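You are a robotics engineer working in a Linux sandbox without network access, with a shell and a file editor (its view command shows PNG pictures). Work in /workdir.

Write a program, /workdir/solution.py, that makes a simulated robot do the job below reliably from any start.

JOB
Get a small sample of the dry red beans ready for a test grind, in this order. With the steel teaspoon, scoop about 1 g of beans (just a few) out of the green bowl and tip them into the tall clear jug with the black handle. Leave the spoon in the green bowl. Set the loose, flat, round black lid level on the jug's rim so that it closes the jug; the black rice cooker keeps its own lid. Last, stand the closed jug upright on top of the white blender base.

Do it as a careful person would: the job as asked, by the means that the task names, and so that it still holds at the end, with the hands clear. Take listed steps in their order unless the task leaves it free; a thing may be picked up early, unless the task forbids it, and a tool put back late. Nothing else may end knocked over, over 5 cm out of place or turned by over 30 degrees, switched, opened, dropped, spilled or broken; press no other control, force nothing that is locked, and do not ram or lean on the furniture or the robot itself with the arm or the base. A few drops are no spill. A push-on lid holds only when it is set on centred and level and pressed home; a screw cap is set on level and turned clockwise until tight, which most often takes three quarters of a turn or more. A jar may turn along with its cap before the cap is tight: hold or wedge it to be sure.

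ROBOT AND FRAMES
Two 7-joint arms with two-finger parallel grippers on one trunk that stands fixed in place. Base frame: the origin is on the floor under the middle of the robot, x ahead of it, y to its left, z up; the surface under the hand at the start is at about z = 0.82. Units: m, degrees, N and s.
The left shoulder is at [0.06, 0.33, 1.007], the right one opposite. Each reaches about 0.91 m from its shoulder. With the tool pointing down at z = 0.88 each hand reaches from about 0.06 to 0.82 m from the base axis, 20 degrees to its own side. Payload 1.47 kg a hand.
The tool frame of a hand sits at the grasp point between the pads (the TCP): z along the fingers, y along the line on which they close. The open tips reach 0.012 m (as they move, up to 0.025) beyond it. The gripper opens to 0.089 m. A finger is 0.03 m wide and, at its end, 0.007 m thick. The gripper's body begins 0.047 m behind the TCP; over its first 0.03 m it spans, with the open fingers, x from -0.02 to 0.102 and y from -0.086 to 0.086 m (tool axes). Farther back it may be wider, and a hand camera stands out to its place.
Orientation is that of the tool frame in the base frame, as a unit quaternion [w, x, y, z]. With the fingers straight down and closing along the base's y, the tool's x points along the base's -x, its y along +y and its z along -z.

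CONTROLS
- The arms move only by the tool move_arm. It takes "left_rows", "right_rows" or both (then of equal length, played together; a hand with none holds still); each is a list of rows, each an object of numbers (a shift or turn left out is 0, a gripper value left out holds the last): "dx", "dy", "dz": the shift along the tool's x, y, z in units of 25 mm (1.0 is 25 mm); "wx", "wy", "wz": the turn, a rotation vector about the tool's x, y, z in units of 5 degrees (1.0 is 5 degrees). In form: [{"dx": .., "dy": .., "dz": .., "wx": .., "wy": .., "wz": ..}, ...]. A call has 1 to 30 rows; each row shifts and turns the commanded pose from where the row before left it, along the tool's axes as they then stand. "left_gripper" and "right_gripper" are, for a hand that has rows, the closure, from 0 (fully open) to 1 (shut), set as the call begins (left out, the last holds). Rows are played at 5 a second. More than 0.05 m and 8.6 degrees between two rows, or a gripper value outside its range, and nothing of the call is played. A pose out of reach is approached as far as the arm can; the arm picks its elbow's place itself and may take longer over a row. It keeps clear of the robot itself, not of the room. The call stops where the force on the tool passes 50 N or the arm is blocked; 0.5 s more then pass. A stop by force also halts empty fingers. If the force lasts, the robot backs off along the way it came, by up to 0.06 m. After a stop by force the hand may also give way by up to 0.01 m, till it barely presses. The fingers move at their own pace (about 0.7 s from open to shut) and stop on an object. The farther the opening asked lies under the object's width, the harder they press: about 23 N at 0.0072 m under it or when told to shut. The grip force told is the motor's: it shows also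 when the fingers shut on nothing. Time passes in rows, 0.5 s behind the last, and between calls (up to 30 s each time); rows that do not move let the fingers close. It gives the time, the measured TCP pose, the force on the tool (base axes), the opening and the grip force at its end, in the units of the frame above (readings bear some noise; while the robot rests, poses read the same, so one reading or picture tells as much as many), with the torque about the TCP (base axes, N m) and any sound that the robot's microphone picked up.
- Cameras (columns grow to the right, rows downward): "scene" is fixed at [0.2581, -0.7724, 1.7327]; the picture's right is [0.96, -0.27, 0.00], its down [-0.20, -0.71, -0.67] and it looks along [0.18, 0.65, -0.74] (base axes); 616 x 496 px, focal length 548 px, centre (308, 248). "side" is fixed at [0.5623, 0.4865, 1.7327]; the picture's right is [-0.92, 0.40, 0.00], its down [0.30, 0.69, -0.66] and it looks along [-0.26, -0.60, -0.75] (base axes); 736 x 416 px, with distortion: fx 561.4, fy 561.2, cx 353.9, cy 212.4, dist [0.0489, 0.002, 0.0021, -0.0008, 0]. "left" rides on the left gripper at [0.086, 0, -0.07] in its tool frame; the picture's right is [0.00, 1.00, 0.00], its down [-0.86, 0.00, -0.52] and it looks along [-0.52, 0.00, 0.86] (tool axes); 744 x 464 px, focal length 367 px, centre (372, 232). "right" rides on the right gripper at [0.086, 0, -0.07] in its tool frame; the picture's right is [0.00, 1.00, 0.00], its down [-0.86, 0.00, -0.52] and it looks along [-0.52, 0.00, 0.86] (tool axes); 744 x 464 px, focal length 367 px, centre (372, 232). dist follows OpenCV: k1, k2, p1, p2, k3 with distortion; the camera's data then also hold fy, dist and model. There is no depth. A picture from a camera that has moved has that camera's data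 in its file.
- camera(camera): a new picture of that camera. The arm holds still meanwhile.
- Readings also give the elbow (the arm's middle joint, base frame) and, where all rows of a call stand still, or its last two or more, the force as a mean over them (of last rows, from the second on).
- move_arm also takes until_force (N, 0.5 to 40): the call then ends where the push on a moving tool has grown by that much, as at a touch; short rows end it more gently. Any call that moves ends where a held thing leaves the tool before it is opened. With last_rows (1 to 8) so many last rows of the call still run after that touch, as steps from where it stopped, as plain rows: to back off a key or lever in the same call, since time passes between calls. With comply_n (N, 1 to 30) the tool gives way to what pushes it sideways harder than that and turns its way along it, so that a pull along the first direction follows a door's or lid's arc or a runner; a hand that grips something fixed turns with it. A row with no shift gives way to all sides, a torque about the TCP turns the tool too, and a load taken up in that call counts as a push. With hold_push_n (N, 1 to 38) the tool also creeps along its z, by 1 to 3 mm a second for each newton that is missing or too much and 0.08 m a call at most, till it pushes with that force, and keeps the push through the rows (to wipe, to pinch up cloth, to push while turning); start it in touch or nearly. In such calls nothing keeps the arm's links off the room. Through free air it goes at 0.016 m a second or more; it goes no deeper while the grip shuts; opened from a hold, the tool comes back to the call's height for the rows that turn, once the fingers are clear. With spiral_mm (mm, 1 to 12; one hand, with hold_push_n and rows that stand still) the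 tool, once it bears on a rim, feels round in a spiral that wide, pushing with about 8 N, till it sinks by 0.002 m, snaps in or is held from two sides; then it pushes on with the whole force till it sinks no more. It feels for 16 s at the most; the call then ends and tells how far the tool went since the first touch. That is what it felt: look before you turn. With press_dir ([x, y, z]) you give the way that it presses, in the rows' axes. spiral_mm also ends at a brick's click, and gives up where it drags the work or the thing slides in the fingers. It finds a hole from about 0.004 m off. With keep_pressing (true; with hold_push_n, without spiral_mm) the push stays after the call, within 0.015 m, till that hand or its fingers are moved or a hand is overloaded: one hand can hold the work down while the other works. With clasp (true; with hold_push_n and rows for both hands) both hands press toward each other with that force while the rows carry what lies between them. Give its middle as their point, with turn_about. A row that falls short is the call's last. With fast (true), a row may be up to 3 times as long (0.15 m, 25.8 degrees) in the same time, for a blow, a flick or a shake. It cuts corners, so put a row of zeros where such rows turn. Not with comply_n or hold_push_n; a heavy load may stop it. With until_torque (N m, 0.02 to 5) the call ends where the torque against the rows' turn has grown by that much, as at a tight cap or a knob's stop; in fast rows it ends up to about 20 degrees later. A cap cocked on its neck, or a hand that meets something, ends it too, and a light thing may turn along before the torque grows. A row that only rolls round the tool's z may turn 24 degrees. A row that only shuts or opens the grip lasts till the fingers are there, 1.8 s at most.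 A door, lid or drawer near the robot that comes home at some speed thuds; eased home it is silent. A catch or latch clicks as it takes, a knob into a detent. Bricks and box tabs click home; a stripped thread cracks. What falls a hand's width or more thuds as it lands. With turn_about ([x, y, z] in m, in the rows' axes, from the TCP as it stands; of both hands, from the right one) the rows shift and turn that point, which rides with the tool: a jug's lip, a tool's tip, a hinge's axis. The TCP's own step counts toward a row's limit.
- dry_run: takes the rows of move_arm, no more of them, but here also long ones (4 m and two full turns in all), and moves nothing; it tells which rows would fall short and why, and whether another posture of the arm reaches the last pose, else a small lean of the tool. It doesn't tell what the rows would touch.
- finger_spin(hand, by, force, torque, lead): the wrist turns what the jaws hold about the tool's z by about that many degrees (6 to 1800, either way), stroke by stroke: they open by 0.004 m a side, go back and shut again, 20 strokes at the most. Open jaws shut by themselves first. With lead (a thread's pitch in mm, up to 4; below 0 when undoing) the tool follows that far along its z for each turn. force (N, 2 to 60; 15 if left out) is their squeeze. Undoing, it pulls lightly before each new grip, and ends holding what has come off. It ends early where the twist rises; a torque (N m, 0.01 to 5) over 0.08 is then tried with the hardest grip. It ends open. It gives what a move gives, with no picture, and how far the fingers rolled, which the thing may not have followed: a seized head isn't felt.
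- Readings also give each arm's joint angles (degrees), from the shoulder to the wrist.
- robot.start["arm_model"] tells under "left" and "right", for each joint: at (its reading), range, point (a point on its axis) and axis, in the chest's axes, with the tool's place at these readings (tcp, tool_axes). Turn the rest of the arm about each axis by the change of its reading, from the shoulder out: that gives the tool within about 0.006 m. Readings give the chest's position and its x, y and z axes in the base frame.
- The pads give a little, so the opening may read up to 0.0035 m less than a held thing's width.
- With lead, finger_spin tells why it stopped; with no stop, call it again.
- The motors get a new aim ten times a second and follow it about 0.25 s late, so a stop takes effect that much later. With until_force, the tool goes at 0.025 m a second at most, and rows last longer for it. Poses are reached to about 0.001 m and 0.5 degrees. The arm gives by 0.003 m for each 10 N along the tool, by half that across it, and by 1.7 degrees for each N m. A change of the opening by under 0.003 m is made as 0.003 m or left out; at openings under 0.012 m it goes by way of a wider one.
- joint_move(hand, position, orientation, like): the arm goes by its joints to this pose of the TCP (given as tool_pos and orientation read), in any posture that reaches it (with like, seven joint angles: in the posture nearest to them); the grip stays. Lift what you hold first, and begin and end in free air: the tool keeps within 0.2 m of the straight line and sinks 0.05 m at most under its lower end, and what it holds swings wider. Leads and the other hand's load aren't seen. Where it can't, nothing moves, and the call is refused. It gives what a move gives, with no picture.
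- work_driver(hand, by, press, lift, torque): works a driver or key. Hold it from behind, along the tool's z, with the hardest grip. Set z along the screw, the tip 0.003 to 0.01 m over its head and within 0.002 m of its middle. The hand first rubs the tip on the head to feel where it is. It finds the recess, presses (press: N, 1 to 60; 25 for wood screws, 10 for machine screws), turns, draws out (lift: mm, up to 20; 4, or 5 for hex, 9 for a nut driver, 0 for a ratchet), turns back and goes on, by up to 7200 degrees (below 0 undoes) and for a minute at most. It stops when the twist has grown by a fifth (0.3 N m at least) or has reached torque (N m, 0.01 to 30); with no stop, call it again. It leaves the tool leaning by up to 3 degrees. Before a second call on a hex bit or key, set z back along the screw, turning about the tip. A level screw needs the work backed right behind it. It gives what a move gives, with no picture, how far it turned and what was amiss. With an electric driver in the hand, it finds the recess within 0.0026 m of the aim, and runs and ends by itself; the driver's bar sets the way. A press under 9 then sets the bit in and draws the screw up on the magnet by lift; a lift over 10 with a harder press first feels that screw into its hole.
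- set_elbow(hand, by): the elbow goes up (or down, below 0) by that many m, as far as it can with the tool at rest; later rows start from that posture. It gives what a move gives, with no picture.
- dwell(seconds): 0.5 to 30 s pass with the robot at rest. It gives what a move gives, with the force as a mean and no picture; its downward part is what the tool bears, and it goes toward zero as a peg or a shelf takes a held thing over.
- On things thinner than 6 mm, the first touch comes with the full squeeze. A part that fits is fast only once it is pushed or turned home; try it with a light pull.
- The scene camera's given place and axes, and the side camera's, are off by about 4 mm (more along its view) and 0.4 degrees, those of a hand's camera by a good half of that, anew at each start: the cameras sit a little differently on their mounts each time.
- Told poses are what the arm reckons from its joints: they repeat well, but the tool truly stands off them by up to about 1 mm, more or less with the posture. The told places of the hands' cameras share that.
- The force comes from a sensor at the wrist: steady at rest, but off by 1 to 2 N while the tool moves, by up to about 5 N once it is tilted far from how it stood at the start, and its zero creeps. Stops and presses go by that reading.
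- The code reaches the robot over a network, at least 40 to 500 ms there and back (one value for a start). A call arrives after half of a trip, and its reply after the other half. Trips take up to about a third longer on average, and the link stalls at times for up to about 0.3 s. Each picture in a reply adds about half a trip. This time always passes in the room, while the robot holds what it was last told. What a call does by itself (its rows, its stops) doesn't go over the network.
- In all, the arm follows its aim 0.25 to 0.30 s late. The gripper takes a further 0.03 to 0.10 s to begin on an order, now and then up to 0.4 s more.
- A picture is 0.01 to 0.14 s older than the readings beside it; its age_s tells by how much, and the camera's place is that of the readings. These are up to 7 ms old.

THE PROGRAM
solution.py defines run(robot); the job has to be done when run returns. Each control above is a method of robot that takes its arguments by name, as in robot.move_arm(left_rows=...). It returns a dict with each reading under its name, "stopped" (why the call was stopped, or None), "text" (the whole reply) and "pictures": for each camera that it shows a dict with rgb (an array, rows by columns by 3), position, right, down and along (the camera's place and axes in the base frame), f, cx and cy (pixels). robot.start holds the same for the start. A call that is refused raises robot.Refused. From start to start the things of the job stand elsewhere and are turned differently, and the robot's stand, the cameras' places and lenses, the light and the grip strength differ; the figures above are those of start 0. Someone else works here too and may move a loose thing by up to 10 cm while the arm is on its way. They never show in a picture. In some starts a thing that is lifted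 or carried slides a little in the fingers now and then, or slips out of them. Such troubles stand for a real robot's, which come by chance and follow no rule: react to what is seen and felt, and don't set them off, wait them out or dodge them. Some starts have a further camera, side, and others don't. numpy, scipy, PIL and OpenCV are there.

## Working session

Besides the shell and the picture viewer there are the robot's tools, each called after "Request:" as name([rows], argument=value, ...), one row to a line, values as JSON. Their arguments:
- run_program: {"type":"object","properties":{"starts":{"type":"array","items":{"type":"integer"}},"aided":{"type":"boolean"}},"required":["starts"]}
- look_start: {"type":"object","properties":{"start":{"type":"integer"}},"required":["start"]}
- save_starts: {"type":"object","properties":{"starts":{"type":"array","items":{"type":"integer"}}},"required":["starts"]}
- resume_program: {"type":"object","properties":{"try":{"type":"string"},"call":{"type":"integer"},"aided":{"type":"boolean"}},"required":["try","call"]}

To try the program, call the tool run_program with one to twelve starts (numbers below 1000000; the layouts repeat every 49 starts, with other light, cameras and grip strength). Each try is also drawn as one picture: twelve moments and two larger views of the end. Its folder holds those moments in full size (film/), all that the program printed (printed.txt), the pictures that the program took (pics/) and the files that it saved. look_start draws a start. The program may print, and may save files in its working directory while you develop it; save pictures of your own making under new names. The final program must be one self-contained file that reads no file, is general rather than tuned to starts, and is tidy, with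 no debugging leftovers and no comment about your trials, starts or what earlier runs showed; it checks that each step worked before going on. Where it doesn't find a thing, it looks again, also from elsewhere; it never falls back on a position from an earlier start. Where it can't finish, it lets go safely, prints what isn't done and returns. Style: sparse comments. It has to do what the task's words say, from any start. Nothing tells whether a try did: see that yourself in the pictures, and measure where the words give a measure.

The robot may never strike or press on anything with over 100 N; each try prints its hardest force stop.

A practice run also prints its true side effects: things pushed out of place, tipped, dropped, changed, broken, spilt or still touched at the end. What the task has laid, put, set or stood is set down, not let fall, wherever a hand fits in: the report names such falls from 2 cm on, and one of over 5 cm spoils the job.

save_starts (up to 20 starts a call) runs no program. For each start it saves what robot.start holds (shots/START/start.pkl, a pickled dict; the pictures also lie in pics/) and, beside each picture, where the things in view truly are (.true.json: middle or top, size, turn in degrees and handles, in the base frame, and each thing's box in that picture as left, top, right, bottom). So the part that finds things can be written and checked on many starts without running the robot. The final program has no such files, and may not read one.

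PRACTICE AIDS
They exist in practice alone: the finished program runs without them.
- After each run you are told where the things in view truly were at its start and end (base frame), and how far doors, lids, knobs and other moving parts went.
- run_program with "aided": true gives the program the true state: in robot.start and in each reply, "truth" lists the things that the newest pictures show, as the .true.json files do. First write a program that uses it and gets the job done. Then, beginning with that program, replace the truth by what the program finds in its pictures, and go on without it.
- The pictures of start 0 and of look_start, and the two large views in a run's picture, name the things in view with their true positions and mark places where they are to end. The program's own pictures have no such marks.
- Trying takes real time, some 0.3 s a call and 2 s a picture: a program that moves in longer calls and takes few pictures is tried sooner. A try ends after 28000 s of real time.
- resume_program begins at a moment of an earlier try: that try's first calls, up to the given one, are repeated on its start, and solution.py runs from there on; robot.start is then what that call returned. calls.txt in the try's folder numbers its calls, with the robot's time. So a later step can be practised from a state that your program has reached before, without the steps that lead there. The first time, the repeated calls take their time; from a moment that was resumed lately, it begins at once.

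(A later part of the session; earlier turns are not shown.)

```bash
        legs = lambda yaw, tip: self.stroke_leg(hand, in_hand, yaw) + self.delivery_legs(hand, in_hand, scoop(bowl, yaw)[-1], tip)
        options = [(worn(yaw) + abs(wrap(yaw - now)) / 600 + abs(wrap(tip[0] - yaw)) / 700, (yaw, tip))
                   for yaw in YAWS for tip in TIPPINGS if abs(wrap(tip[0] - yaw)) <= 120]
        rate = lambda yaw, tip: -1 if stroke(yaw) <= 0 or tipped(tip) < 0.2 else self.rate(hand, legs(yaw, tip))
        yaw, tip = self.choose(options, rate, "scoop and tip the beans")
        return yaw, legs(yaw, tip)

    def pinch_legs(self, hand, spoon, *how):
        down = spoon_descent(spoon, *how)
        return [(self.planner(hand, ("table", "spoon"), JAWS["spoon"], ("spoon", compose(inverse(down[-1]), spoon)), True), down)]

    def spoon_sits_well(self):
        return bool(self.pinched) and (np.abs(self.slip) < (0.007, 14, 16)).all()

    def have_spoon(self):
        """See to it that a hand holds the spoon in a grip that is fit for scooping."""
        @functools.cache
        def can_scoop(hand):
            try:
                return bool(self.plan_stroke(hand, compose(inverse(spoon_descent(self.where("spoon"), 25, 0)[-1]), self.where("spoon"))))
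            except Blocked:
                return False

        def rate(least, hand, *how):
            score = self.rate(hand, self.pinch_legs(hand, self.where("spoon"), *how))
            return score if score > least and can_scoop(hand) else -1

        if self.held and self.spoon_sits_well():
            return
        if self.held:
            self.lay_spoon_aside()
        hands = HANDS if self.where("bowl")[0][1] > -0.2 else HANDS[::-1]
        if not any(map(can_scoop, hands)):
            raise Blocked("no clear way to scoop and tip the beans")
        options = [(abs(lean - 25) / 60 + abs(slant - 15) / 300 + 0.05 * hands.index(hand), (hand, lean, slant))
                   for hand in HANDS for lean, slant in ((25, 15), (25, 0), (30, 30), (35, 35), (18, 0), (12, 0))]
        plan = lambda least: self.choose(options, functools.partial(rate, least), "take the spoon for scooping", least)
        try:
            how = plan(0.4)
        except Blocked:
            self.shift_spoon([hand for hand in hands if can_scoop(hand)])
            how = plan(0.0)
        self.pinch_spoon(*how)
        if not self.see_held() or not self.spoon_sits_well():
            self.pinched = None
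            raise Trouble("the spoon sits askew in the fingers")

    def shift_spoon(self, takers):
        """Take a hemmed-in spoon in any way, and lay it where it can be taken properly."""
        spoon = self.where("spoon")
        slopes = {0: ((15, 0), (0, 0), (25, 25), (35, 35), (-15, -15)), 180: ((15, 0), (0, 0), (25, 25), (-15, -15), (-30, -35))}
        options = [(abs(abs(lean) - 15) / 200 + 0.05 * bool(around) - 4 * along, (hand, lean, slant, along, around))
                   for hand in HANDS for around in slopes for lean, slant in slopes[around] for along in (0.0, -0.025)]
        self.pinch_spoon(*self.choose(options, lambda hand, *how: self.rate(hand, self.pinch_legs(hand, spoon, *how)), "reach the spoon"))
        self.pinched = None
        self.lay_spoon_aside(takers)

    def lay_spoon_aside(self, takers=HANDS):
        self.put_aside(suits=lambda pose: max(self.rate(hand, self.pinch_legs(hand, pose, 25, 15)) for hand in takers))

    def pinch_spoon(self, hand, *how):
        way = lambda: spoon_descent(self.where("spoon"), *how)[:-1]
        self.park(other(hand))
        self.withdraw(hand)
        self.grip(hand, JAWS["spoon"])
        self.travel(hand, self.pinch_legs(hand, self.where("spoon"), *how))
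        self.close_in(hand, "spoon", way, ("table", "spoon"))
        self.centre_over_spoon(hand, way)
        self.right_spoon(hand)
        self.centre_over_spoon(hand, way)
        if not self.touch(hand, -0.022 * UP, 3):
            raise Trouble("the fingers did not meet the counter")
        back = way()[::-1]
        self.take_hold(hand, "spoon")
        self.pinched = self.in_hand = squared(self.in_hand)
        self.slip = np.zeros(3)
        self.go(hand, back[0], step=0.004)
        self.go(hand, *back[1:], step=0.025)
        self.check_hold()

    def centre_over_spoon(self, hand, way):
        for _ in range(3):
            picture = self.picture(hand)
            pose, found, _ = self.counter.refit("spoon", self.where("spoon"), picture, (0.005, 0.002, 0.001, 0.0005))
            if not found:
                self.counter.missing.add("spoon")
                raise Trouble("the spoon is not between the fingers")
            self.counter.poses["spoon"] = pose
            shift, (p, r) = way()[-1][0] - picture.tool[0], self.pose(hand)
            SAY('   centring', np.round(1000 * r.T @ shift, 2), round(found, 2))  #DEV
            if abs(shift @ r[:, 1]) < 0.0008 and np.linalg.norm(shift) < 0.002:
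                return
            self.go(hand, (p + shift, way()[-1][1]))

    def right_spoon(self, hand):
        """A spoon may lie rolled on its round bowl; a light press on its flat handle rights it."""
        over = self.pose(hand)
        self.grip(hand, 0)
        self.touch(hand, -0.014 * UP, 4)
        self.go(hand, over, step=0.005)
        self.grip(hand, JAWS["spoon"])

    def dip_into_bowl(self, way, legs):
        """Bring the spoon's tip to just over the beans, and see there once more how it sits."""
        hand, touch = self.holder, ("bowl", "table")
        self.travel(hand, legs)
        self.close_in(hand, "bowl", lambda: way()[:3], touch)
        self.see_held(self.check_way(hand, lambda: way()[2:], touch, "bowl", self.where("bowl")))
        self.go(hand, way()[3], step=0.02)
        if not self.see_held() or not self.spoon_sits_well():
            self.pinched = None
            self.go(hand, way()[2], way()[1], step=0.02)
            raise Trouble("the spoon has slid in the fingers")

    def take_stroke(self):
        hand = self.holder
        self.park(other(hand))
        self.withdraw(hand)
        yaw, legs = self.plan_stroke(hand, self.in_hand)
        way = lambda: self.stroke_leg(hand, self.in_hand, yaw)[0][1]
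        self.dip_into_bowl(way, legs)
        self.strokes.append(yaw)
        self.keep_level = True
        self.go(hand, *way()[3:-2], step=0.005, degrees=2.5)
        self.go(hand, *way()[-2:], step=0.01, degrees=3)

    def count_beans(self):
        """Count what lies in the spoon, and again once it lies still."""
        counts = []
        while len(counts) < 2 or (counts[-1] != counts[-2] and len(counts) < 5):
            self.feel(self.holder)
            self.check_hold()
            MARK(self, 'count')  #DEV
            picture = self.picture(self.holder)
            self.see_held(picture)
            counts.append(beans_in_spoon(picture, compose(picture.tool, self.in_hand)))
        SAY('   COUNT', counts, 'in jug', self.beans)  #DEV
        return counts[-1]

    def tip_back(self):
        hand, now, bowl = self.holder, self.held_pose(), self.where("bowl")
        way = lambda height, tip: tipping(bowl[0], height, *tip)
        over = lambda *how: [now, spoon_over(bowl[0], now[0][2] - TABLE + 0.015, bearing(now[1][:, 0]), -8)] + way(*how)
        options = [(abs(wrap(tip[0] - bearing(now[1][:, 0]))) / 500 + 3 * (height - 0.04), (height, tip))
                   for tip in TIPPINGS + [(yaw, 58, 0) for yaw in YAWS] for height in (0.04, BOWL_H, 0.1, 0.14)]
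        rate = lambda *how: self.rate_from_here(hand, self.spoon_leg(hand, self.in_hand, ("bowl",), over(*how)))
        how = self.choose(options, rate, "tip the beans back")
        self.bring(over(*how)[1:3], step=0.015, degrees=4)
        self.check_way(hand, list, (), "bowl", bowl)
        self.bring(way(*how)[1:3], step=0.015, degrees=6)
        self.feel(hand)
        self.bring(way(*how)[3:])
        self.keep_level = False
        self.withdraw(hand)

    def plan_delivery(self):
        hand, now = self.holder, self.held_pose()
        options = [(abs(wrap(tip[0] - bearing(now[1][:, 0]))) / 500, (tip,)) for tip in TIPPINGS]
        tip, = self.choose(options, lambda tip: self.rate_from_here(hand, self.delivery_legs(hand, self.in_hand, now, tip)), "tip the beans into the jug")
        return tip, self.delivery_legs(hand, self.in_hand, now, tip)[0][1]

    def deliver(self, count):
        hand = self.holder
        self.park(other(hand))
        self.go(hand, self.plan_delivery()[1][1], step=0.015)
        MARK(self, 'lifted')  #DEV
        self.see_held(self.look(hand))
        was = self.where("jug")
        tip, way = self.plan_delivery()
        self.go(hand, *way[1:], step=0.012, degrees=3)
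        self.counter.sighted.clear()
        again = self.count_beans()
        self.check_way(hand, list, (), "jug", was)
        self.confirm("jug")
        if again > max(count, self.WANTED - self.beans):
            return self.tip_back()
        poses = tipping(self.where("jug")[0], JUG_H, *tip)
        self.bring(poses[:2], step=0.01, degrees=5)
        self.beans += again
        self.bring(poses[2:3], step=0.01, degrees=5)
        self.feel(hand)
        self.bring(poses[3:])
        left = self.count_beans()
        self.beans -= min(left, again)
        self.keep_level = left > 0

    def peer_into_jug(self):
        """A picture from straight over the jug, with the spoon swung out of the line of sight."""
        hand, yaw = self.holder, bearing(self.held_pose()[1][:, 0])

        def legs(more, roll):
            r = attitude(yaw + more, 0, roll) @ self.in_hand[1].T
            return [(self.planner(hand), [(at(self.where("jug")[0], 0.375) - r @ CAMERA_AT, r)])]

        options = [(abs(more) / 300, (more, roll)) for more in (0, -45, 45, -90, 90, 180) for roll in (-20, 20)]
        self.travel(hand, legs(*self.choose(options, lambda *how: self.rate(hand, legs(*how)), "look into the jug")))
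        MARK(self, 'injug')  #DEV
        return self.check_way(hand, list, (), "jug", self.where("jug"))

    def leave_spoon(self):
        if self.held or "spoon" in self.counter.poses:
            self.have_spoon()
            self.lay_spoon_in_bowl()

    def lay_spoon_in_bowl(self):
        hand = self.holder
        way = lambda yaw: gripping(self.in_hand, into_bowl(self.where("bowl")[0], yaw) + laying(self.where("bowl")[0], yaw))
        legs = lambda yaw: [(self.planner(hand, ("bowl", "table"), 0.024), way(yaw) + [raised(backed(way(yaw)[-1], 0.05), 0.1)])]
        handle_end = lambda yaw: at(self.where("bowl")[0] - 0.085 * heading(yaw), 0.07)
        now = bearing(self.held_pose()[1][:, 0])
        options = [(abs(wrap(yaw - now)) / 600 + 2 * max(0.1 - self.counter.room_at(handle_end(yaw), "bowl"), 0), (yaw,)) for yaw in YAWS]
        self.park(other(hand))
        yaw, = self.choose(options, lambda yaw: self.rate(hand, legs(yaw)), "lay the spoon in the bowl")
        self.dip_into_bowl(lambda: way(yaw), legs(yaw))
        self.go(hand, *way(yaw)[3:], step=0.005, degrees=2.5)
        self.release()
        self.counter.extra["spoon handle"] = [[*handle_end(yaw)[:2], 0.015, TABLE + 0.05, TABLE + 0.09]]
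        MARK(self, 'laid')  #DEV
        self.picture(hand)
        self.withdraw(hand)
        MARK(self, 'laid')  #DEV
        self.look(hand)

    # ------------------------------------------------------------ lid

    def lid_legs(self, hand, lift, *how):
        down = lid_descent(lift[0], *how)
        load = "lid", compose(inverse(down[-1]), lift[0])
        return [(self.planner(hand, ("lid",), JAWS["lid"], ahead=True), down + gripping(load[1], lift[1:3])),
                (self.planner(hand, ("lid", "table"), 2 * KNOB_R, load, True), gripping(load[1], lift[2:]))]

    def seating_leg(self, hand, in_hand, yaw):
        """Down onto the jug's rim and off again, with the tool's x toward yaw."""
        r = attitude(yaw - bearing(in_hand[1][0]))
        down = gripping(in_hand, [(at(self.where("jug")[0], height), r) for height in (JUG_H + 0.04, JUG_H + 0.008, LID_SEAT)])
        return [(self.planner(hand, ("lid", "jug"), JAWS["lid"], ("lid", in_hand), True), down + [backed(down[-1], 0.05)])]

    def take_lid(self):
        lid, lift = self.where("lid"), self.lifting("lid", JUG_H + 0.04)
        seats = functools.cache(lambda hand, lean, yaw: self.rate(hand, self.seating_leg(hand, compose(inverse(lid_descent(lid, 0, lean)[-1]), lid), yaw)))
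        takes = functools.cache(lambda hand, *how: self.rate(hand, self.lid_legs(hand, lift, *how)))
        options = [(0.1 * (hand == "left") + (lean / 50) ** 2 + abs(turned) / 600 + abs(yaw - 180) / 1000, (hand, yaw, lean, turned))
                   for hand in HANDS for yaw in range(0, 360, 45) for lean in (0, -15, 15, -30, 30) for turned in range(-135, 181, 45)]
        rate = lambda hand, yaw, lean, turned: takes(hand, yaw, lean) > 0 and min(takes(hand, yaw, lean), seats(hand, lean, (yaw + turned) % 360))
        hand, *how, _ = self.choose(options, rate, "take the lid")
        self.park(other(hand), self.where("jug")[0] + 0.12 * UP)
        self.withdraw(hand)
        self.grip(hand, JAWS["lid"])
        self.travel(hand, self.lid_legs(hand, lift, *how))
        self.close_in(hand, "lid", lambda: lid_descent(self.where("lid"), *how), ("lid",))
        lift = self.lifting("lid", JUG_H + 0.04)
        picture = self.take_hold(hand, "lid")
        lift = gripping(self.in_hand, lift)
        self.see_held(picture)
        self.go(hand, *lift[1:3], step=0.005)
        self.go(hand, lift[3], step=0.025)

    def close_jug(self):
        if "jug" in self.counter.poses:
            if not self.held:
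                self.take_lid()
            self.seat_lid()
        self.confirm("closed jug")

    def seat_lid(self):
        hand, counter = self.holder, self.counter
        self.park(other(hand), self.where("jug")[0] + 0.12 * UP)
        self.see_held(self.look(hand))
        now, was = bearing(self.pose(hand)[1][:, 0]), self.where("jug")
        options = [(abs(wrap(yaw - now)) / 500, (yaw,)) for yaw in range(0, 360, 15)]
        yaw, = self.choose(options, lambda yaw: self.rate(hand, self.seating_leg(hand, self.in_hand, yaw)), "put the lid on the jug")
        way = lambda: self.seating_leg(hand, self.in_hand, yaw)[0][1]
        self.travel(hand, self.seating_leg(hand, self.in_hand, yaw))
        if counter.doubt["jug"] > 0.008:
            self.look_at(self.where("jug")[0] + 0.1 * UP)
        self.see_held(self.check_way(hand, way, ("jug",), "jug", was))
        self.creep(hand, way()[0], way()[1])
        self.lower(5)
        self.see_held()
        lid = self.held_pose()
        SAY('   seat', np.round(1000 * (lid[0] - at(self.where('jug')[0], LID_SEAT)), 1), round(tilt(lid), 1))  #DEV
        if abs(lid[0][2] - TABLE - LID_SEAT) > 0.005:
            counter.doubt["jug"] = 0.02
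            self.go(hand, raised(self.pose(hand), 0.05), step=0.01)
            raise Trouble("the lid does not sink into the jug's mouth")
        self.release()
        jug = counter.forget("jug")
        counter.expect("closed jug", jug[0], bearing(jug[1][:, 0]), 0.01)
        self.look(hand)

    # ------------------------------------------------------------ jug

    CARRIES = [(abs(turned) / 600 + 2 * (height - BASE_H - 0.04), (height, turned))
               for height in (BASE_H + 0.04, 0.28) for turned in (0, -35, 35, -70, 70, -110, 110)]

    def on_base(self, within):
        return bool(np.linalg.norm(self.where("closed jug")[0] - at(self.where("base")[0], BASE_H)) < within)

    def take_jug(self, name, carries, what):
        """Lift the jug by its handle, in a grip that allows one of the carries to the base, if any are given."""
        lift, seat = self.lifting(name, 0.04), at(self.where("base")[0], BASE_H)

        def legs(hand, side, swing, dip, *carry):
            down = jug_descent(lift[0], side, swing, dip)
            load = name, compose(inverse(down[-1]), lift[0])
            jug, first = self.counter.poses.pop(name), self.planner(hand, (), JAWS[name], ahead=True)
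            up = [(first, gripping(load[1], lift))] + (self.carrying_legs(hand, load, lift[-1], seat, *carry) if carry else [])
            self.counter.poses[name] = jug
            return [(self.planner(hand, (name,), JAWS[name], ahead=True), down)] + up

        takes = functools.cache(lambda hand, *how: self.rate(hand, legs(hand, *how)))
        options = [(abs(dip - 43) / 70 + abs(swing - 20) / 80 + penalty, (hand, side, swing, dip, *carry)) for hand in HANDS
                   for side in (-1, 1) for swing, dip in ((20, 43), (28, 43), (22, 35), (22, 52)) for penalty, carry in carries or [(0, ())]]
        hand, *how = self.choose(options, lambda *how: takes(*how[:4]) > 0 and takes(*how), what)
        self.park(other(hand), lift[0][0] + 0.12 * UP)
        self.withdraw(hand)
        self.grip(hand, JAWS[name])
        self.travel(hand, legs(hand, *how))
        self.close_in(hand, name, lambda: jug_descent(self.where(name), *how[:3]), (name,))
        lift = self.lifting(name, 0.04)
        self.empty_force = self.pose(hand)[1].T @ self.feel(hand)
        self.take_hold(hand, name)
        self.keep_level = True
        self.bring(lift[1:], step=0.004)
        self.see_held()

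    def mount_jug(self):
        if self.held or not self.on_base(0.012):
            if not self.held:
                self.take_jug("closed jug", self.CARRIES, "put the jug on the base")
            self.stand_jug()
        self.confirm("closed jug")
        if not self.on_base(0.012):
            raise Trouble("the jug stands off the middle of the base")

    def stand_jug(self):
        hand, seat = self.holder, lambda: at(self.where("base")[0], BASE_H)
        self.park(other(hand), seat() + 0.06 * UP)
        self.look(hand)
        jug, was = self.held_pose(), self.where("base")
        rate = lambda *how: self.rate_from_here(hand, self.carrying_legs(hand, (self.held, self.in_hand), jug, seat(), *how))
        height, turned = self.choose(self.CARRIES, rate, "carry the jug to the base")
        way = lambda: carrying(jug, seat(), height, turned)
        self.bring(way()[1:2], step=0.015, degrees=3)
        self.check_way(hand, lambda: gripping(self.in_hand, way()[1:]), (), "base", was)
        self.bring(way()[2:], step=0.015, degrees=3)
        self.set_down(seat(), bearing(way()[-1][1][:, 0]))

    def move_jug(self):
        """Stand the jug where it is easier to work at and round."""
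        name, = self.counter.poses.keys() & set(JUGS)
        old, spoon = self.where(name), self.counter.poses.get("spoon")

        def drawback(pose):
            crowding = max(0.12 - post_gap(spoon[0][None], np.zeros(1), posts_of(name, pose)), 0) if spoon else 0
            under_cupboard = max(pose[0][0] - self.counter.wall + CUPBOARD_DEPTH + 0.1, 0)
            change = np.linalg.norm(pose[0] - old[0]) + angle_between(pose[1], old[1]) / 1000
            return 6 * crowding + 4 * under_cupboard + abs(wrap(bearing(pose[1][:, 0]) - 180)) / 400 + 5 * max(0.08 - change, 0)

        self.take_jug(name, None, "move the jug")
        self.put_aside(drawback)

    def clear_away(self):
        for hand in HANDS:
            self.park(hand)

    # ------------------------------------------------------------ setbacks

    def recover(self, blocked=False):
        """Get back to a state from which the step can be taken up again."""
        if self.held:
            self.feel(self.holder)
        if self.held and not self.holding():
            self.lose_hold()
        for hand in HANDS:
            self.withdraw(hand)
        self.find_missing()
        if not self.held:
            return blocked and self.move_jug()
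        again = blocked or self.setbacks % 3 == 0 or not self.holding_well() or self.held == "jug"
        if self.held == "spoon" and self.keep_level and (again or self.setbacks >= 2):
            self.tip_back()
        if again:
            self.lay_spoon_aside() if self.held == "spoon" else self.put_aside()

    def give_up(self):
        for action in (self.recover, self.put_aside, self.clear_away):
            try:
                if self.held or action != self.put_aside:
                    action()
            except Trouble as trouble:
                print(f"While stopping: {trouble}")


def run(robot):
    job, trouble = Job(robot), None
    steps = [("finding the things", job.survey), ("tipping the beans into the jug", job.fetch_beans),
             ("leaving the spoon in the bowl", job.leave_spoon), ("closing the jug", job.close_jug),
             ("standing the jug on the base", job.mount_jug), ("moving the hands clear", job.clear_away)]
    while steps:
        try:
            SAY('STEP', steps[0][0], job.setbacks)  #DEV
            if job.setbacks:
                job.recover(isinstance(trouble, Blocked))
            steps[0][1]()
            steps.pop(0)
            job.progress()
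        except Trouble as latest:
            SAY('TROUBLE', latest)  #DEV
            job.setbacks, trouble = job.setbacks + 1, latest
            if job.setbacks > 10:
                job.give_up()
                print(f"Stopped: {trouble}. Not done: " + ", ".join(what for what, _ in steps) + ".")
                return
    print(f"Done, with {job.beans} beans in the jug.")
E
python3 - <<'E'
s=open('/workdir/dev/offline.py').read()
s=s.replace("def see_held(s,p): return True\n    def holding(s): return True","def see_held(s,p=None): return True\n    def holding(s): return True\n    def holding_well(s): return True")
s=s.replace("s.go(hand,(s.pose(hand)[0]+0.42*shift,s.pose(hand)[1])); return True","s.go(hand,(s.pose(hand)[0]+0.63*shift,s.pose(hand)[1])); return True")
s=s.replace("if j.setbacks: j.recover()\n            steps[0](); steps.pop(0); j.setbacks=0\n        except Trouble as t:\n","if j.setbacks: j.recover(isinstance(last,Blocked))\n            steps[0](); steps.pop(0); j.progress()\n        except Trouble as t:\n            last=t\n")
s=s.replace("os.environ.get('TRIES',1)","os.environ.get('TRIES',3)").replace("w[:4]=='reac'","w[:4] in('reac','move')")
s=s.replace("    for n in map(int,sys.argv[1:]): one(n,jitter(int(os.environ['JIT'])) if os.environ.get('JIT') else None)","    for a in sys.argv[1:]:\n        n,_,seed=a.partition(':'); print(seed and seed+'/',end=''); one(int(n),jitter(int(seed)) if seed else None)")
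open('/workdir/dev/offline.py','w').write(s)
E
export OMP_NUM_THREADS=1; (python3 dev/offline.py 0 2 18:1 19:1 26:1 20:1 > tmp/o1.txt 2>&1 &  python3 dev/offline.py 28:1 6:1 29:1 29 8:1 37:1 40:1 > tmp/o2.txt 2>&1; wait); cat tmp/o1.txt tmp/o2.txt
```

```text
0 ok cpu9 reac(L,-15,-15,0.0,0)0.7
2 ok cpu16 reac(R,-15,-15,0.0,180)0.13
1/18 [fetch_beans: no clear way to reach the spoon] cpu7 move(L,-1,20,43)0.62
1/19 [fetch_beans: no clear way to reach the spoon][fetch_beans: no clear way to reach the spoon] cpu10 move(L,-1,20,43)0.62 put((0.5150000000000007),(0.1999999999999999),-45,0.04)0.21 move(L,1,20,43)0.62 put((0.5150000000000007),(-0.3),0,0.12)0.16 reac(L,15,0,-0.025,0)0.57
1/26 [fetch_beans: no clear way to reach the spoon][leave_spoon: no clear way to lay the spoon in the bowl] cpu40 move(L,1,20,43)0.62 scoo(-60,(-60,72,0))0.23 scoo(90,(90,35,85))0.08 scoo(90,(90,35,85))0.03 scoo(-60,(-60,35,-85))0.15 lay(90,)0.13
1/20 [close_jug: no clear way to take the lid][close_jug: no clear way to take the lid] cpu14 move(L,1,20,43)0.62 move(L,-1,20,43)0.62
1/28 ok cpu14 scoo(30,(0,35,85))0.08 scoo(30,(0,35,85))-0.1
1/6 ok cpu10
1/29 FAIL [mount_jug: no clear way to put the jug on the base][mount_jug: no clear way to move the jug][mount_jug: no clear way to move the jug][mount_jug: no clear way to move the jug] cpu8
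29 FAIL [mount_jug: no clear way to put the jug on the base][mount_jug: no clear way to move the jug][mount_jug: no clear way to move the jug][mount_jug: no clear way to move the jug] cpu11 scoo(30,(30,35,85))0.22
1/8 ok cpu12 reac(L,15,0,-0.025,0)-0.07
1/37 ok cpu16 scoo(0,(0,35,-85))0.1 scoo(0,(0,35,-85))0.1 scoo(0,(0,35,-85))-0.2 scoo(0,(0,35,-85))-0.43
1/40 ok cpu14 scoo(-30,(-30,35,85))0.19
```

```bash
cd /workdir && ls && wc -l src/*.py && cat build.sh && cat src/a_geom.py src/b_plan.py
```

```text
__pycache__
build.sh
dev
pics
runs
shots
solution.py
src
start0
tmp
  136 src/a_geom.py
  241 src/b_plan.py
  288 src/d_see.py
  178 src/e_find.py
  193 src/f_rig.py
   85 src/g_ways.py
  257 src/h_hands.py
  467 src/i_job.py
 1845 total
#!/bin/bash
# ./build.sh -> dev build with logging; ./build.sh final -> tidy build
cd /workdir
if [ "$1" = final ]; then cat src/*.py | grep -v '#DEV$' > solution.py; else cat src/*.py dev/log2.py "$@" > solution.py; fi
python3 -m py_compile solution.py && wc -l solution.py
"""Spoon a few beans into the blender jug, close the jug and stand it on the blender base."""
import functools

import cv2
import numpy as np
from scipy import ndimage
from scipy.optimize import least_squares
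from scipy.spatial.transform import Rotation

HANDS = ("left", "right")
UP = np.array([0.0, 0.0, 1.0])
TABLE = 0.82
CUPBOARD_DEPTH, CUPBOARD_UNDERSIDE = 0.32, 1.42
SAFE_HEIGHT = TABLE + 0.27
CAMERA_AT, CAMERA_TILT = np.array([0.086, 0.0, -0.07]), 31.1
CAMERA_AXES = np.array([[0.0, -0.8563, -0.5165], [1.0, 0.0, 0.0], [0.0, -0.5165, 0.8563]])

# Sizes in m. Round things are rings of (radius, height); the spoon is (length, half width, height) as it lies.
BOWL_R, BOWL_H = 0.0695, 0.0607
BOWL_SHAPE = [(0.036, 0.0), (0.057, 0.02), (0.062, 0.03), (0.065, 0.04), (BOWL_R, BOWL_H)]
JUGS, JUG_R, JUG_H = ("jug", "closed jug"), 0.069, 0.205
RIM, CONE, COLLAR = (0.0683, JUG_H), (0.029, 0.028), (0.05, 0.0)
HANDLE_R, HANDLE_BAR, HANDLE_GRIP = 0.108, 0.0081, np.array([0.108, 0.0, 0.133])
HANDLE_LINE = [(0.078, 0.182), (0.095, 0.18), (0.105, 0.173), (HANDLE_R, 0.162), (HANDLE_R, 0.105), (0.103, 0.093), (0.075, 0.079)]
JUG_POSTS = [(0, JUG_R, 0.1, JUG_H), (0, 0.06, 0, 0.1), (HANDLE_R, 0.009, 0.085, 0.188), (0.078, 0.01, 0.068, 0.191), (0.094, 0.01, 0.075, 0.191)]
LID_R, LID_H, KNOB_R, LID_SEAT = 0.0733, 0.039, 0.026, 0.193
LID_SHAPE = [(LID_R, 0.013), (LID_R, 0.0205), (KNOB_R, LID_H)]
BASE_R, BASE_H, DRIVE = 0.085, 0.150, (0.014, 0.15)
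BASE_SHAPE = [(0.0843, 0.012), (0.082, 0.06), (0.065, 0.14), (0.055, BASE_H)]
SPOON_SHAPE = [(-0.069, 0.002, 0.004), (-0.065, 0.0045, 0.003), (-0.05, 0.0048, 0.002), (-0.02, 0.0036, 0.006), (0.018, 0.0021, 0.0115),
               (0.024, 0.0028, 0.0115), (0.028, 0.008, 0.0105), (0.035, 0.0128, 0.009), (0.044, 0.0145, 0.0085),
               (0.054, 0.013, 0.0085), (0.063, 0.009, 0.0085), (0.069, 0.003, 0.0085)]
SPOON_TIP, SPOON_HOLLOW, SPOON_PINCH = np.array([[0.069, 0.0, 0.0075], [0.048, 0.0, 0.0085], [-0.01, 0.0, 0.0074]])
SPOON_STEM = np.array([0.99, 0.0, 0.143])
BEAN = np.array([0.012, 0.0066])
MUGS, MUG_R, MUG_H = ("yellow", "blue", "red"), 0.039, 0.095
MUG_HANDLE = [(0.048, 0.078), (0.068, 0.072), (0.073, 0.055), (0.066, 0.035), (0.048, 0.025)]
COOKER_R, COOKER_H = 0.12, 0.20
COOKER_SHAPE = [(COOKER_R, 0.015), (COOKER_R, 0.185)]


class Trouble(Exception):
    """A step did not work out."""


class Blocked(Trouble):
    """As things stand, a step has no clear way."""


# ---------------------------------------------------------------- geometry

def unit(v):
    v = np.asarray(v, float)
    return v / np.linalg.norm(v)


def turn(axis, degrees):
    return Rotation.from_rotvec(unit(axis) * np.radians(degrees)).as_matrix()


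def heading(degrees):
    a = np.radians(degrees)
    return np.stack([np.cos(a), np.sin(a), np.zeros_like(a)], -1)


def bearing(v):
    return float(np.degrees(np.arctan2(v[1], v[0])))


def wrap(degrees):
    return (degrees + 180) % 360 - 180


def at(xy, height):
    return np.array([xy[0], xy[1], TABLE + height])


def attitude(yaw, pitch=0.0, roll=0.0):
    """Axes with x toward yaw, dipped by pitch and rolled about itself."""
    return turn(UP, yaw) @ turn([0, 1, 0], pitch) @ turn([1, 0, 0], roll)


def pointing(yaw, lean=0.0):
    """Fingers down, the camera on the side of yaw, the fingers swung by lean toward yaw."""
    return attitude(yaw, -lean) @ np.diag([1.0, -1.0, -1.0])


def viewpoint(eye, target):
    """The tool's pose that has its camera at the eye, looking at the target."""
    back = eye - target
    r = pointing(bearing(back), CAMERA_TILT - np.degrees(np.arctan2(np.hypot(*back[:2]), back[2])))
    return eye - r @ CAMERA_AT, r


def tilt(pose):
    return float(np.degrees(np.arccos(min(pose[1][2, 2], 1.0))))


def angle_between(a, b):
    return float(np.degrees(Rotation.from_matrix(a.T @ b).magnitude()))


def subdivide(poses, step, degrees):
    out = [poses[0]]
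    for (p0, r0), (p1, r1) in zip(poses, poses[1:]):
        w = Rotation.from_matrix(r0.T @ r1).as_rotvec()
        n = int(max(np.linalg.norm(p1 - p0) / step, np.degrees(np.linalg.norm(w)) / degrees) - 1e-6) + 1
        out += [(p0 + t * (p1 - p0), r0 @ Rotation.from_rotvec(t * w).as_matrix()) for t in np.arange(1, n + 1) / n]
    return out


def finger_tip(opening):
    return 0.025 - 1.65 * opening ** 2


def compose(a, b):
    return a[0] + a[1] @ b[0], a[1] @ b[1]


def inverse(pose):
    return -pose[1].T @ pose[0], pose[1].T


def moved_balls(pose, balls):
    balls = np.asarray(balls)
    return np.c_[pose[0] + balls[:, :3] @ pose[1].T, balls[:, 3]]


def raised(pose, height):
    return pose[0] + height * UP, pose[1]


def backed(pose, distance):
    return pose[0] - distance * pose[1][:, 2], pose[1]


# ---------------------------------------------------------------- arm model and collisions

class Chain:
    """Kinematics of one arm, for many postures at once."""

    def __init__(self, model, chest):
        self.zero = np.radians(model["at"])
        self.low, self.high = np.radians(model["range"]).T
        self.low[5] = 0.0  # a wrist bent back brings the camera near the forearm
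        self.points = np.array(model["point"]) + chest
        self.axes = np.array([unit(a) for a in model["axis"]])
        self.cross = np.array([np.cross(np.eye(3), a) for a in self.axes])
        self.tcp = np.array(model["tcp"]) + chest
        self.tool = Rotation.from_matrix(np.array(model["tool_axes"]).T).as_matrix()

    def forward(self, q):
        n = len(q)
        rot, shift = np.tile(np.eye(3), (n, 1, 1)), np.zeros((n, 3))
        points, axes = np.empty((n, 7, 3)), np.empty((n, 7, 3))
        for i, k in enumerate(self.cross):
            points[:, i], axes[:, i] = rot @ self.points[i] + shift, rot @ self.axes[i]
            a = (q[:, i] - self.zero[i])[:, None, None]
            rot = rot @ (np.eye(3) + np.sin(a) * k + (1 - np.cos(a)) * (k @ k))
            shift = points[:, i] - rot @ self.points[i]
        return rot @ self.tcp + shift, rot @ self.tool, points, axes

    def solve(self, q, pose, steps):
        """Least-motion steps toward a pose, as the arm itself takes them."""
        for _ in range(steps):
            tcp, rot, points, axes = self.forward(q)
            miss = np.c_[pose[0] - tcp, 0.3 * Rotation.from_matrix(pose[1] @ rot.transpose(0, 2, 1)).as_rotvec()]
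            jac = np.concatenate([np.cross(axes, tcp[:, None] - points), 0.3 * axes], 2)
            dq = (jac @ np.linalg.solve(jac.transpose(0, 2, 1) @ jac + 1e-5 * np.eye(6), miss[..., None]))[..., 0]
            q = np.clip(q + dq / np.maximum(1, np.abs(dq).max(1, keepdims=True) / 0.4), self.low, self.high)
        return q, np.linalg.norm(miss, axis=1)

    def balls(self, q):
        """Balls round the links (4 of the upper arm, 3 of the elbow, 8 of forearm and wrist), and the tool's pose."""
        tcp, rot, points, axes = self.forward(q)
        shoulder, upper, elbow, wrist = points[:, 0], points[:, 2], points[:, 3], points[:, 4]
        fore = wrist + axes[:, 4] * np.sum((elbow - wrist) * axes[:, 4], 1, keepdims=True)
        centres = [shoulder + t * (upper - shoulder) for t in (0.0, 0.3, 0.6, 0.9)]
        centres += [elbow + 0.04 * axes[:, 3], elbow - 0.04 * axes[:, 3], fore]
        centres += [fore + t * (wrist - fore) for t in (0.25, 0.5, 0.75, 1.0)]
        centres += [wrist + 0.055 * axes[:, 5], wrist - 0.055 * axes[:, 5]]
        centres += [tcp - d * rot[:, :, 2] for d in (0.255, 0.21)]
        radii = [0.085, 0.075, 0.06, 0.055, 0.06, 0.06, 0.06, 0.055, 0.06, 0.07, 0.05, 0.042, 0.042, 0.045, 0.043]
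        return np.stack(centres, 1), np.array(radii), tcp, rot


def hand_balls(opening):
    """Rows of x, y, z, radius in the tool frame; the first FINGER_BALLS are the fingers."""
    tip = 0.016 - 1.4 * opening ** 2
    sides = (-1, 1)
    balls = [(x, s * (opening / 2 + 0.006), tip - d, 0.008) for s in sides for x in (-0.008, 0.008) for d in (0, 0.016, 0.032)]
    for s in sides:
        balls += [(0, s * (0.02 + 0.5 * opening), -0.03 - 0.2 * opening, 0.015),
                  (0, s * (0.04 + 0.39 * opening), -0.047 - 0.25 * opening, 0.015),
                  (0.012, s * 0.04, -0.061, 0.014), (-0.012, s * 0.04, -0.061, 0.014),
                  (0, s * 0.025, -0.075, 0.029), (0, s * 0.022, -0.105, 0.033), (0, s * 0.013, -0.135, 0.038)]
    balls += [(0, 0, -0.074, 0.029), (-0.042, 0, -0.103, 0.026), (0.094, 0, -0.085, 0.022),
              (0.066, 0, -0.106, 0.011), (0.048, 0, -0.12, 0.012), (0, 0, -0.168, 0.052)]
    return np.array(balls)


FINGER_BALLS = 12
AMPLE = 0.7


def post_gap(centres, radii, posts):
    """Least distance from each set of balls to upright cylinders."""
    if not len(posts):
        return np.ones(centres.shape[:-2])
    posts = np.asarray(posts, np.float32)
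    c = centres[..., None, :].astype(np.float32)
    out = np.hypot(c[..., 0] - posts[:, 0], c[..., 1] - posts[:, 1]) - posts[:, 2]
    over = np.maximum(c[..., 2] - posts[:, 4], posts[:, 3] - c[..., 2])
    gap = np.hypot(np.maximum(out, 0), np.maximum(over, 0)) + np.minimum(np.maximum(out, over), 0)
    return (gap.min(-1) - radii).min(-1)


def cupboard_gap(centres, radii, wall):
    ahead, under = wall - CUPBOARD_DEPTH - centres[..., 0], CUPBOARD_UNDERSIDE - centres[..., 2]
    gap = np.hypot(np.maximum(ahead, 0), np.maximum(under, 0)) + np.minimum(np.maximum(ahead, under), 0)
    return (gap - radii).min(-1)


def ball_gap(a, ra, b, rb):
    square = np.sum(a * a, -1)[..., :, None] + np.sum(b * b, -1)[..., None, :] - 2 * a @ np.swapaxes(b, -1, -2)
    return (np.sqrt(np.maximum(square, 0)) - ra[:, None] - rb).min((-1, -2))


def placed(balls, tcp, rot):
    return tcp[:, None] + balls[:, :3] @ rot.transpose(0, 2, 1)


class Planner:
    """Judges and finds postures and ways for one arm. Scores are margins: 1 is ample, under 0 a collision."""

    STAND = [[0.06, 0.33, 0.065, 0.7, 1.0], [0.06, -0.33, 0.065, 0.7, 1.0], [-0.02, 0.0, 0.035, 0.7, 2.0]]

    def __init__(self, chain, counter, other, opening, load, touch):
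        self.chain, self.other, self.wall = chain, (other[:, :3], other[:, 3]), counter.wall
        things = counter.posts()
        self.posts = [p for posts in things.values() for p in posts]
        self.untouched = [p for name, posts in things.items() if name not in touch for p in posts]
        self.hand = hand_balls(opening)
        self.tips = np.r_[self.hand[:FINGER_BALLS], load]
        self.hand = self.hand[FINGER_BALLS:]
        self.on_table = "table" in touch

    def hand_gap(self, tcp, rot):
        body, tips = placed(self.hand, tcp, rot), placed(self.tips, tcp, rot)
        gaps = [post_gap(body, self.hand[:, 3], self.posts), post_gap(tips, self.tips[:, 3], self.untouched),
                (body[..., 2] - self.hand[:, 3]).min(-1) - TABLE]
        if not self.on_table:
            gaps.append((tips[..., 2] - self.tips[:, 3]).min(-1) - TABLE)
        return np.min(gaps, 0)

    def hand_clearance(self, poses):
        poses = subdivide(poses, 0.015, 6)
        return float(self.hand_gap(np.array([p for p, _ in poses]), np.array([r for _, r in poses])).min())

    def arm_score(self, q):
        centres, radii, tcp, rot = self.chain.balls(q)
        coarse = np.r_[self.hand[[-1, -4, -5, -6]], [[0, 0, -0.09, 0.06], [0, 0, -0.04, 0.06]], self.tips[::3]]
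        unladen = len(radii) + 6 + FINGER_BALLS // 3
        hand = placed(coarse, tcp, rot)
        far, far_r = np.concatenate([centres[:, 8:], hand], 1), np.r_[radii[8:], coarse[:, 3]]
        every, every_r = np.concatenate([centres, hand], 1), np.r_[radii, coarse[:, 3]]
        room = np.min([post_gap(centres[:, 2:], radii[2:], self.posts), cupboard_gap(every, every_r, self.wall),
                       (self.wall - 0.02 - every[..., 0] - every_r)[:, :unladen].min(-1),
                       (centres[:, 4:10, 2] - radii[4:10]).min(-1) - 0.96,
                       (centres[:, 10:, 2] - radii[10:]).min(-1) - TABLE - 0.02], 0)
        robot = np.min([post_gap(far, far_r, self.STAND), post_gap(centres[:, 2:8], radii[2:8], self.STAND[2:]),
                        ball_gap(far, far_r, centres[:, :3], radii[:3]) + 0.01,
                        ball_gap(hand, coarse[:, 3], centres[:, 3:9], radii[3:9]) + 0.01,
                        ball_gap(every, every_r, *self.other) - 0.02], 0)
        limits = np.degrees(np.minimum(q - self.chain.low, self.chain.high - q)).min(1)
        return np.min([room / 0.04, robot / 0.04, (limits - 4) / 16], 0)

    def follow(self, q, poses):
        """Postures after following poses by rows, and the worst score on the way."""
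        worst = np.minimum(self.arm_score(q), 1.0)
        q = q.copy()
        for pose in subdivide(poses, 0.04, 9)[1:]:
            live = np.flatnonzero(worst > -1)
            if not len(live):
                break
            after, miss = self.chain.solve(q[live], pose, 4)
            jerk = np.degrees(np.abs(after - q[live])).max(1)
            worst[live] = np.min([worst[live], self.arm_score(after), (32 - jerk) / 12, 1.1 - miss / 0.001], 0)
            q[live] = after
        return q, worst

    def postures(self, pose, now, count=60):
        rng = np.random.default_rng(0)
        seeds = rng.uniform([-30, -60, -60, 30, -120, -20, -170], [120, 60, 60, 150, 120, 160, 170], (count, 7))
        q, miss = self.chain.solve(np.r_[[now], np.radians(seeds)], pose, 24)
        q = q[miss < 5e-4]
        return q[self.arm_score(q) > 0] if len(q) else q

    def line_score(self, a, b, samples=16):
        """Score of straight joint moves from postures a to postures b."""
        a, b = np.broadcast_arrays(np.atleast_2d(a), np.atleast_2d(b))
        t = np.linspace(0, 1, samples)[:, None]
        q = (a[:, None] + t * (b - a)[:, None]).reshape(-1, 7)
        tcp, rot = self.chain.forward(q)[:2]
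        score = np.minimum(self.arm_score(q), self.hand_gap(tcp, rot) / 0.04).reshape(-1, samples)
        # an end that is already tight may be left or reached, as long as the way only gets freer
        allowed = np.minimum(score[:, :1] + 3 * t.T, score[:, -1:] + 3 * (1 - t.T))
        score = np.where(score >= allowed - 0.02, np.maximum(score, 0.6), score)
        tcp = tcp.reshape(-1, samples, 3)
        stray = np.linalg.norm(tcp - tcp[:, :1] - t * (tcp[:, -1:] - tcp[:, :1]), axis=2).max(1)
        sag = np.minimum(tcp[:, 0, 2], tcp[:, -1, 2]) - tcp[..., 2].min(1)
        return np.min([score.min(1), 0.5 + (0.17 - stray) / 0.02, 0.5 + (0.035 - sag) / 0.01], 0)

    def route(self, start, goal, refused):
        """Postures to pass on the way to goal, not beginning with one that was refused; or None."""
        fresh = lambda q: all(np.abs(q - old).max() > 0.3 for old in refused)
        if fresh(goal) and self.line_score(start, goal, 40)[0] >= 0.5:
            return [goal]
        rng = np.random.default_rng(len(refused))
        length = lambda a, b: np.abs(a - b).max(-1) + 0.3 * np.abs(a - b).mean(-1)
        for spread in (0.25, 0.5, 0.8):
            via = start + rng.uniform(0.1, 0.9, (400, 1)) * (goal - start) + rng.normal(0, spread, (400, 7))
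            via = np.clip(via, self.chain.low, self.chain.high)
            tcp, rot = self.chain.forward(via)[:2]
            via = via[(self.arm_score(via) > 0.7) & (self.hand_gap(tcp, rot) > 0.05) & (tcp[:, 2] < 1.45)][:120]
            if not len(via):
                continue
            first, last = via[self.line_score(start, via) >= 0.5], via[self.line_score(via, goal) >= 0.5]
            first = list(filter(fresh, first))
            ways = [[v] for v in first if (v == last).all(1).any()]
            ways += [[a, b] for a in first[:15] for b in last[:15]]
            ways.sort(key=lambda w: len(w) * 0.7 + sum(map(length, [start] + w, w + [goal])))
            for way in ways[:80]:
                if self.line_score([start] + way, way + [goal], 40).min() >= 0.45:
                    return way + [goal]
        return None


def follow_legs(legs, q):
    """The worst score of each posture over legs, which are pairs of a planner and poses."""
    worst = np.ones(len(q))
    for planner, poses in legs:
        live = worst > -1
        if live.any():
            q = q.copy()
            q[live], scores = planner.follow(q[live], poses)
            worst[live] = np.minimum(worst[live], scores)
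    return worst


def best_posture(legs, now, spoilt=()):
    """The posture at the first pose from which the legs are best followed, and its score."""
    room = min(planner.hand_clearance(poses) for planner, poses in legs) / 0.015
    q = legs[0][0].postures(legs[0][1][0], now) if room > 0 else []
    q = np.array([one for one in q if all(np.abs(one - old).max() > 0.15 for old in spoilt)])
    if not len(q):
        return None, -1.0
    worst = follow_legs(legs, q)
    best = np.argmax(np.minimum(worst, 0.8) - 0.06 * np.abs(q - now).max(1) - 0.05 * np.abs(q[:, 2]) + (worst > 0))
    return q[best], min(room, float(worst[best]))


def best_of(options, rate, what, least=0.0):
    """From pairs of a penalty and an option, the option whose score less its penalty is highest."""
    best, best_score = None, -np.inf
    for penalty, option in sorted(options, key=lambda pair: pair[0]):
        if AMPLE - penalty <= best_score:
            break
        score = min(rate(*option), AMPLE)
        if score > least and score - penalty > best_score:
            best, best_score = option, score - penalty
    if best is None:
        raise Blocked(f"no clear way to {what}")
    SAY('   best', what, best, round(best_score, 2))  #DEV
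    return best
```

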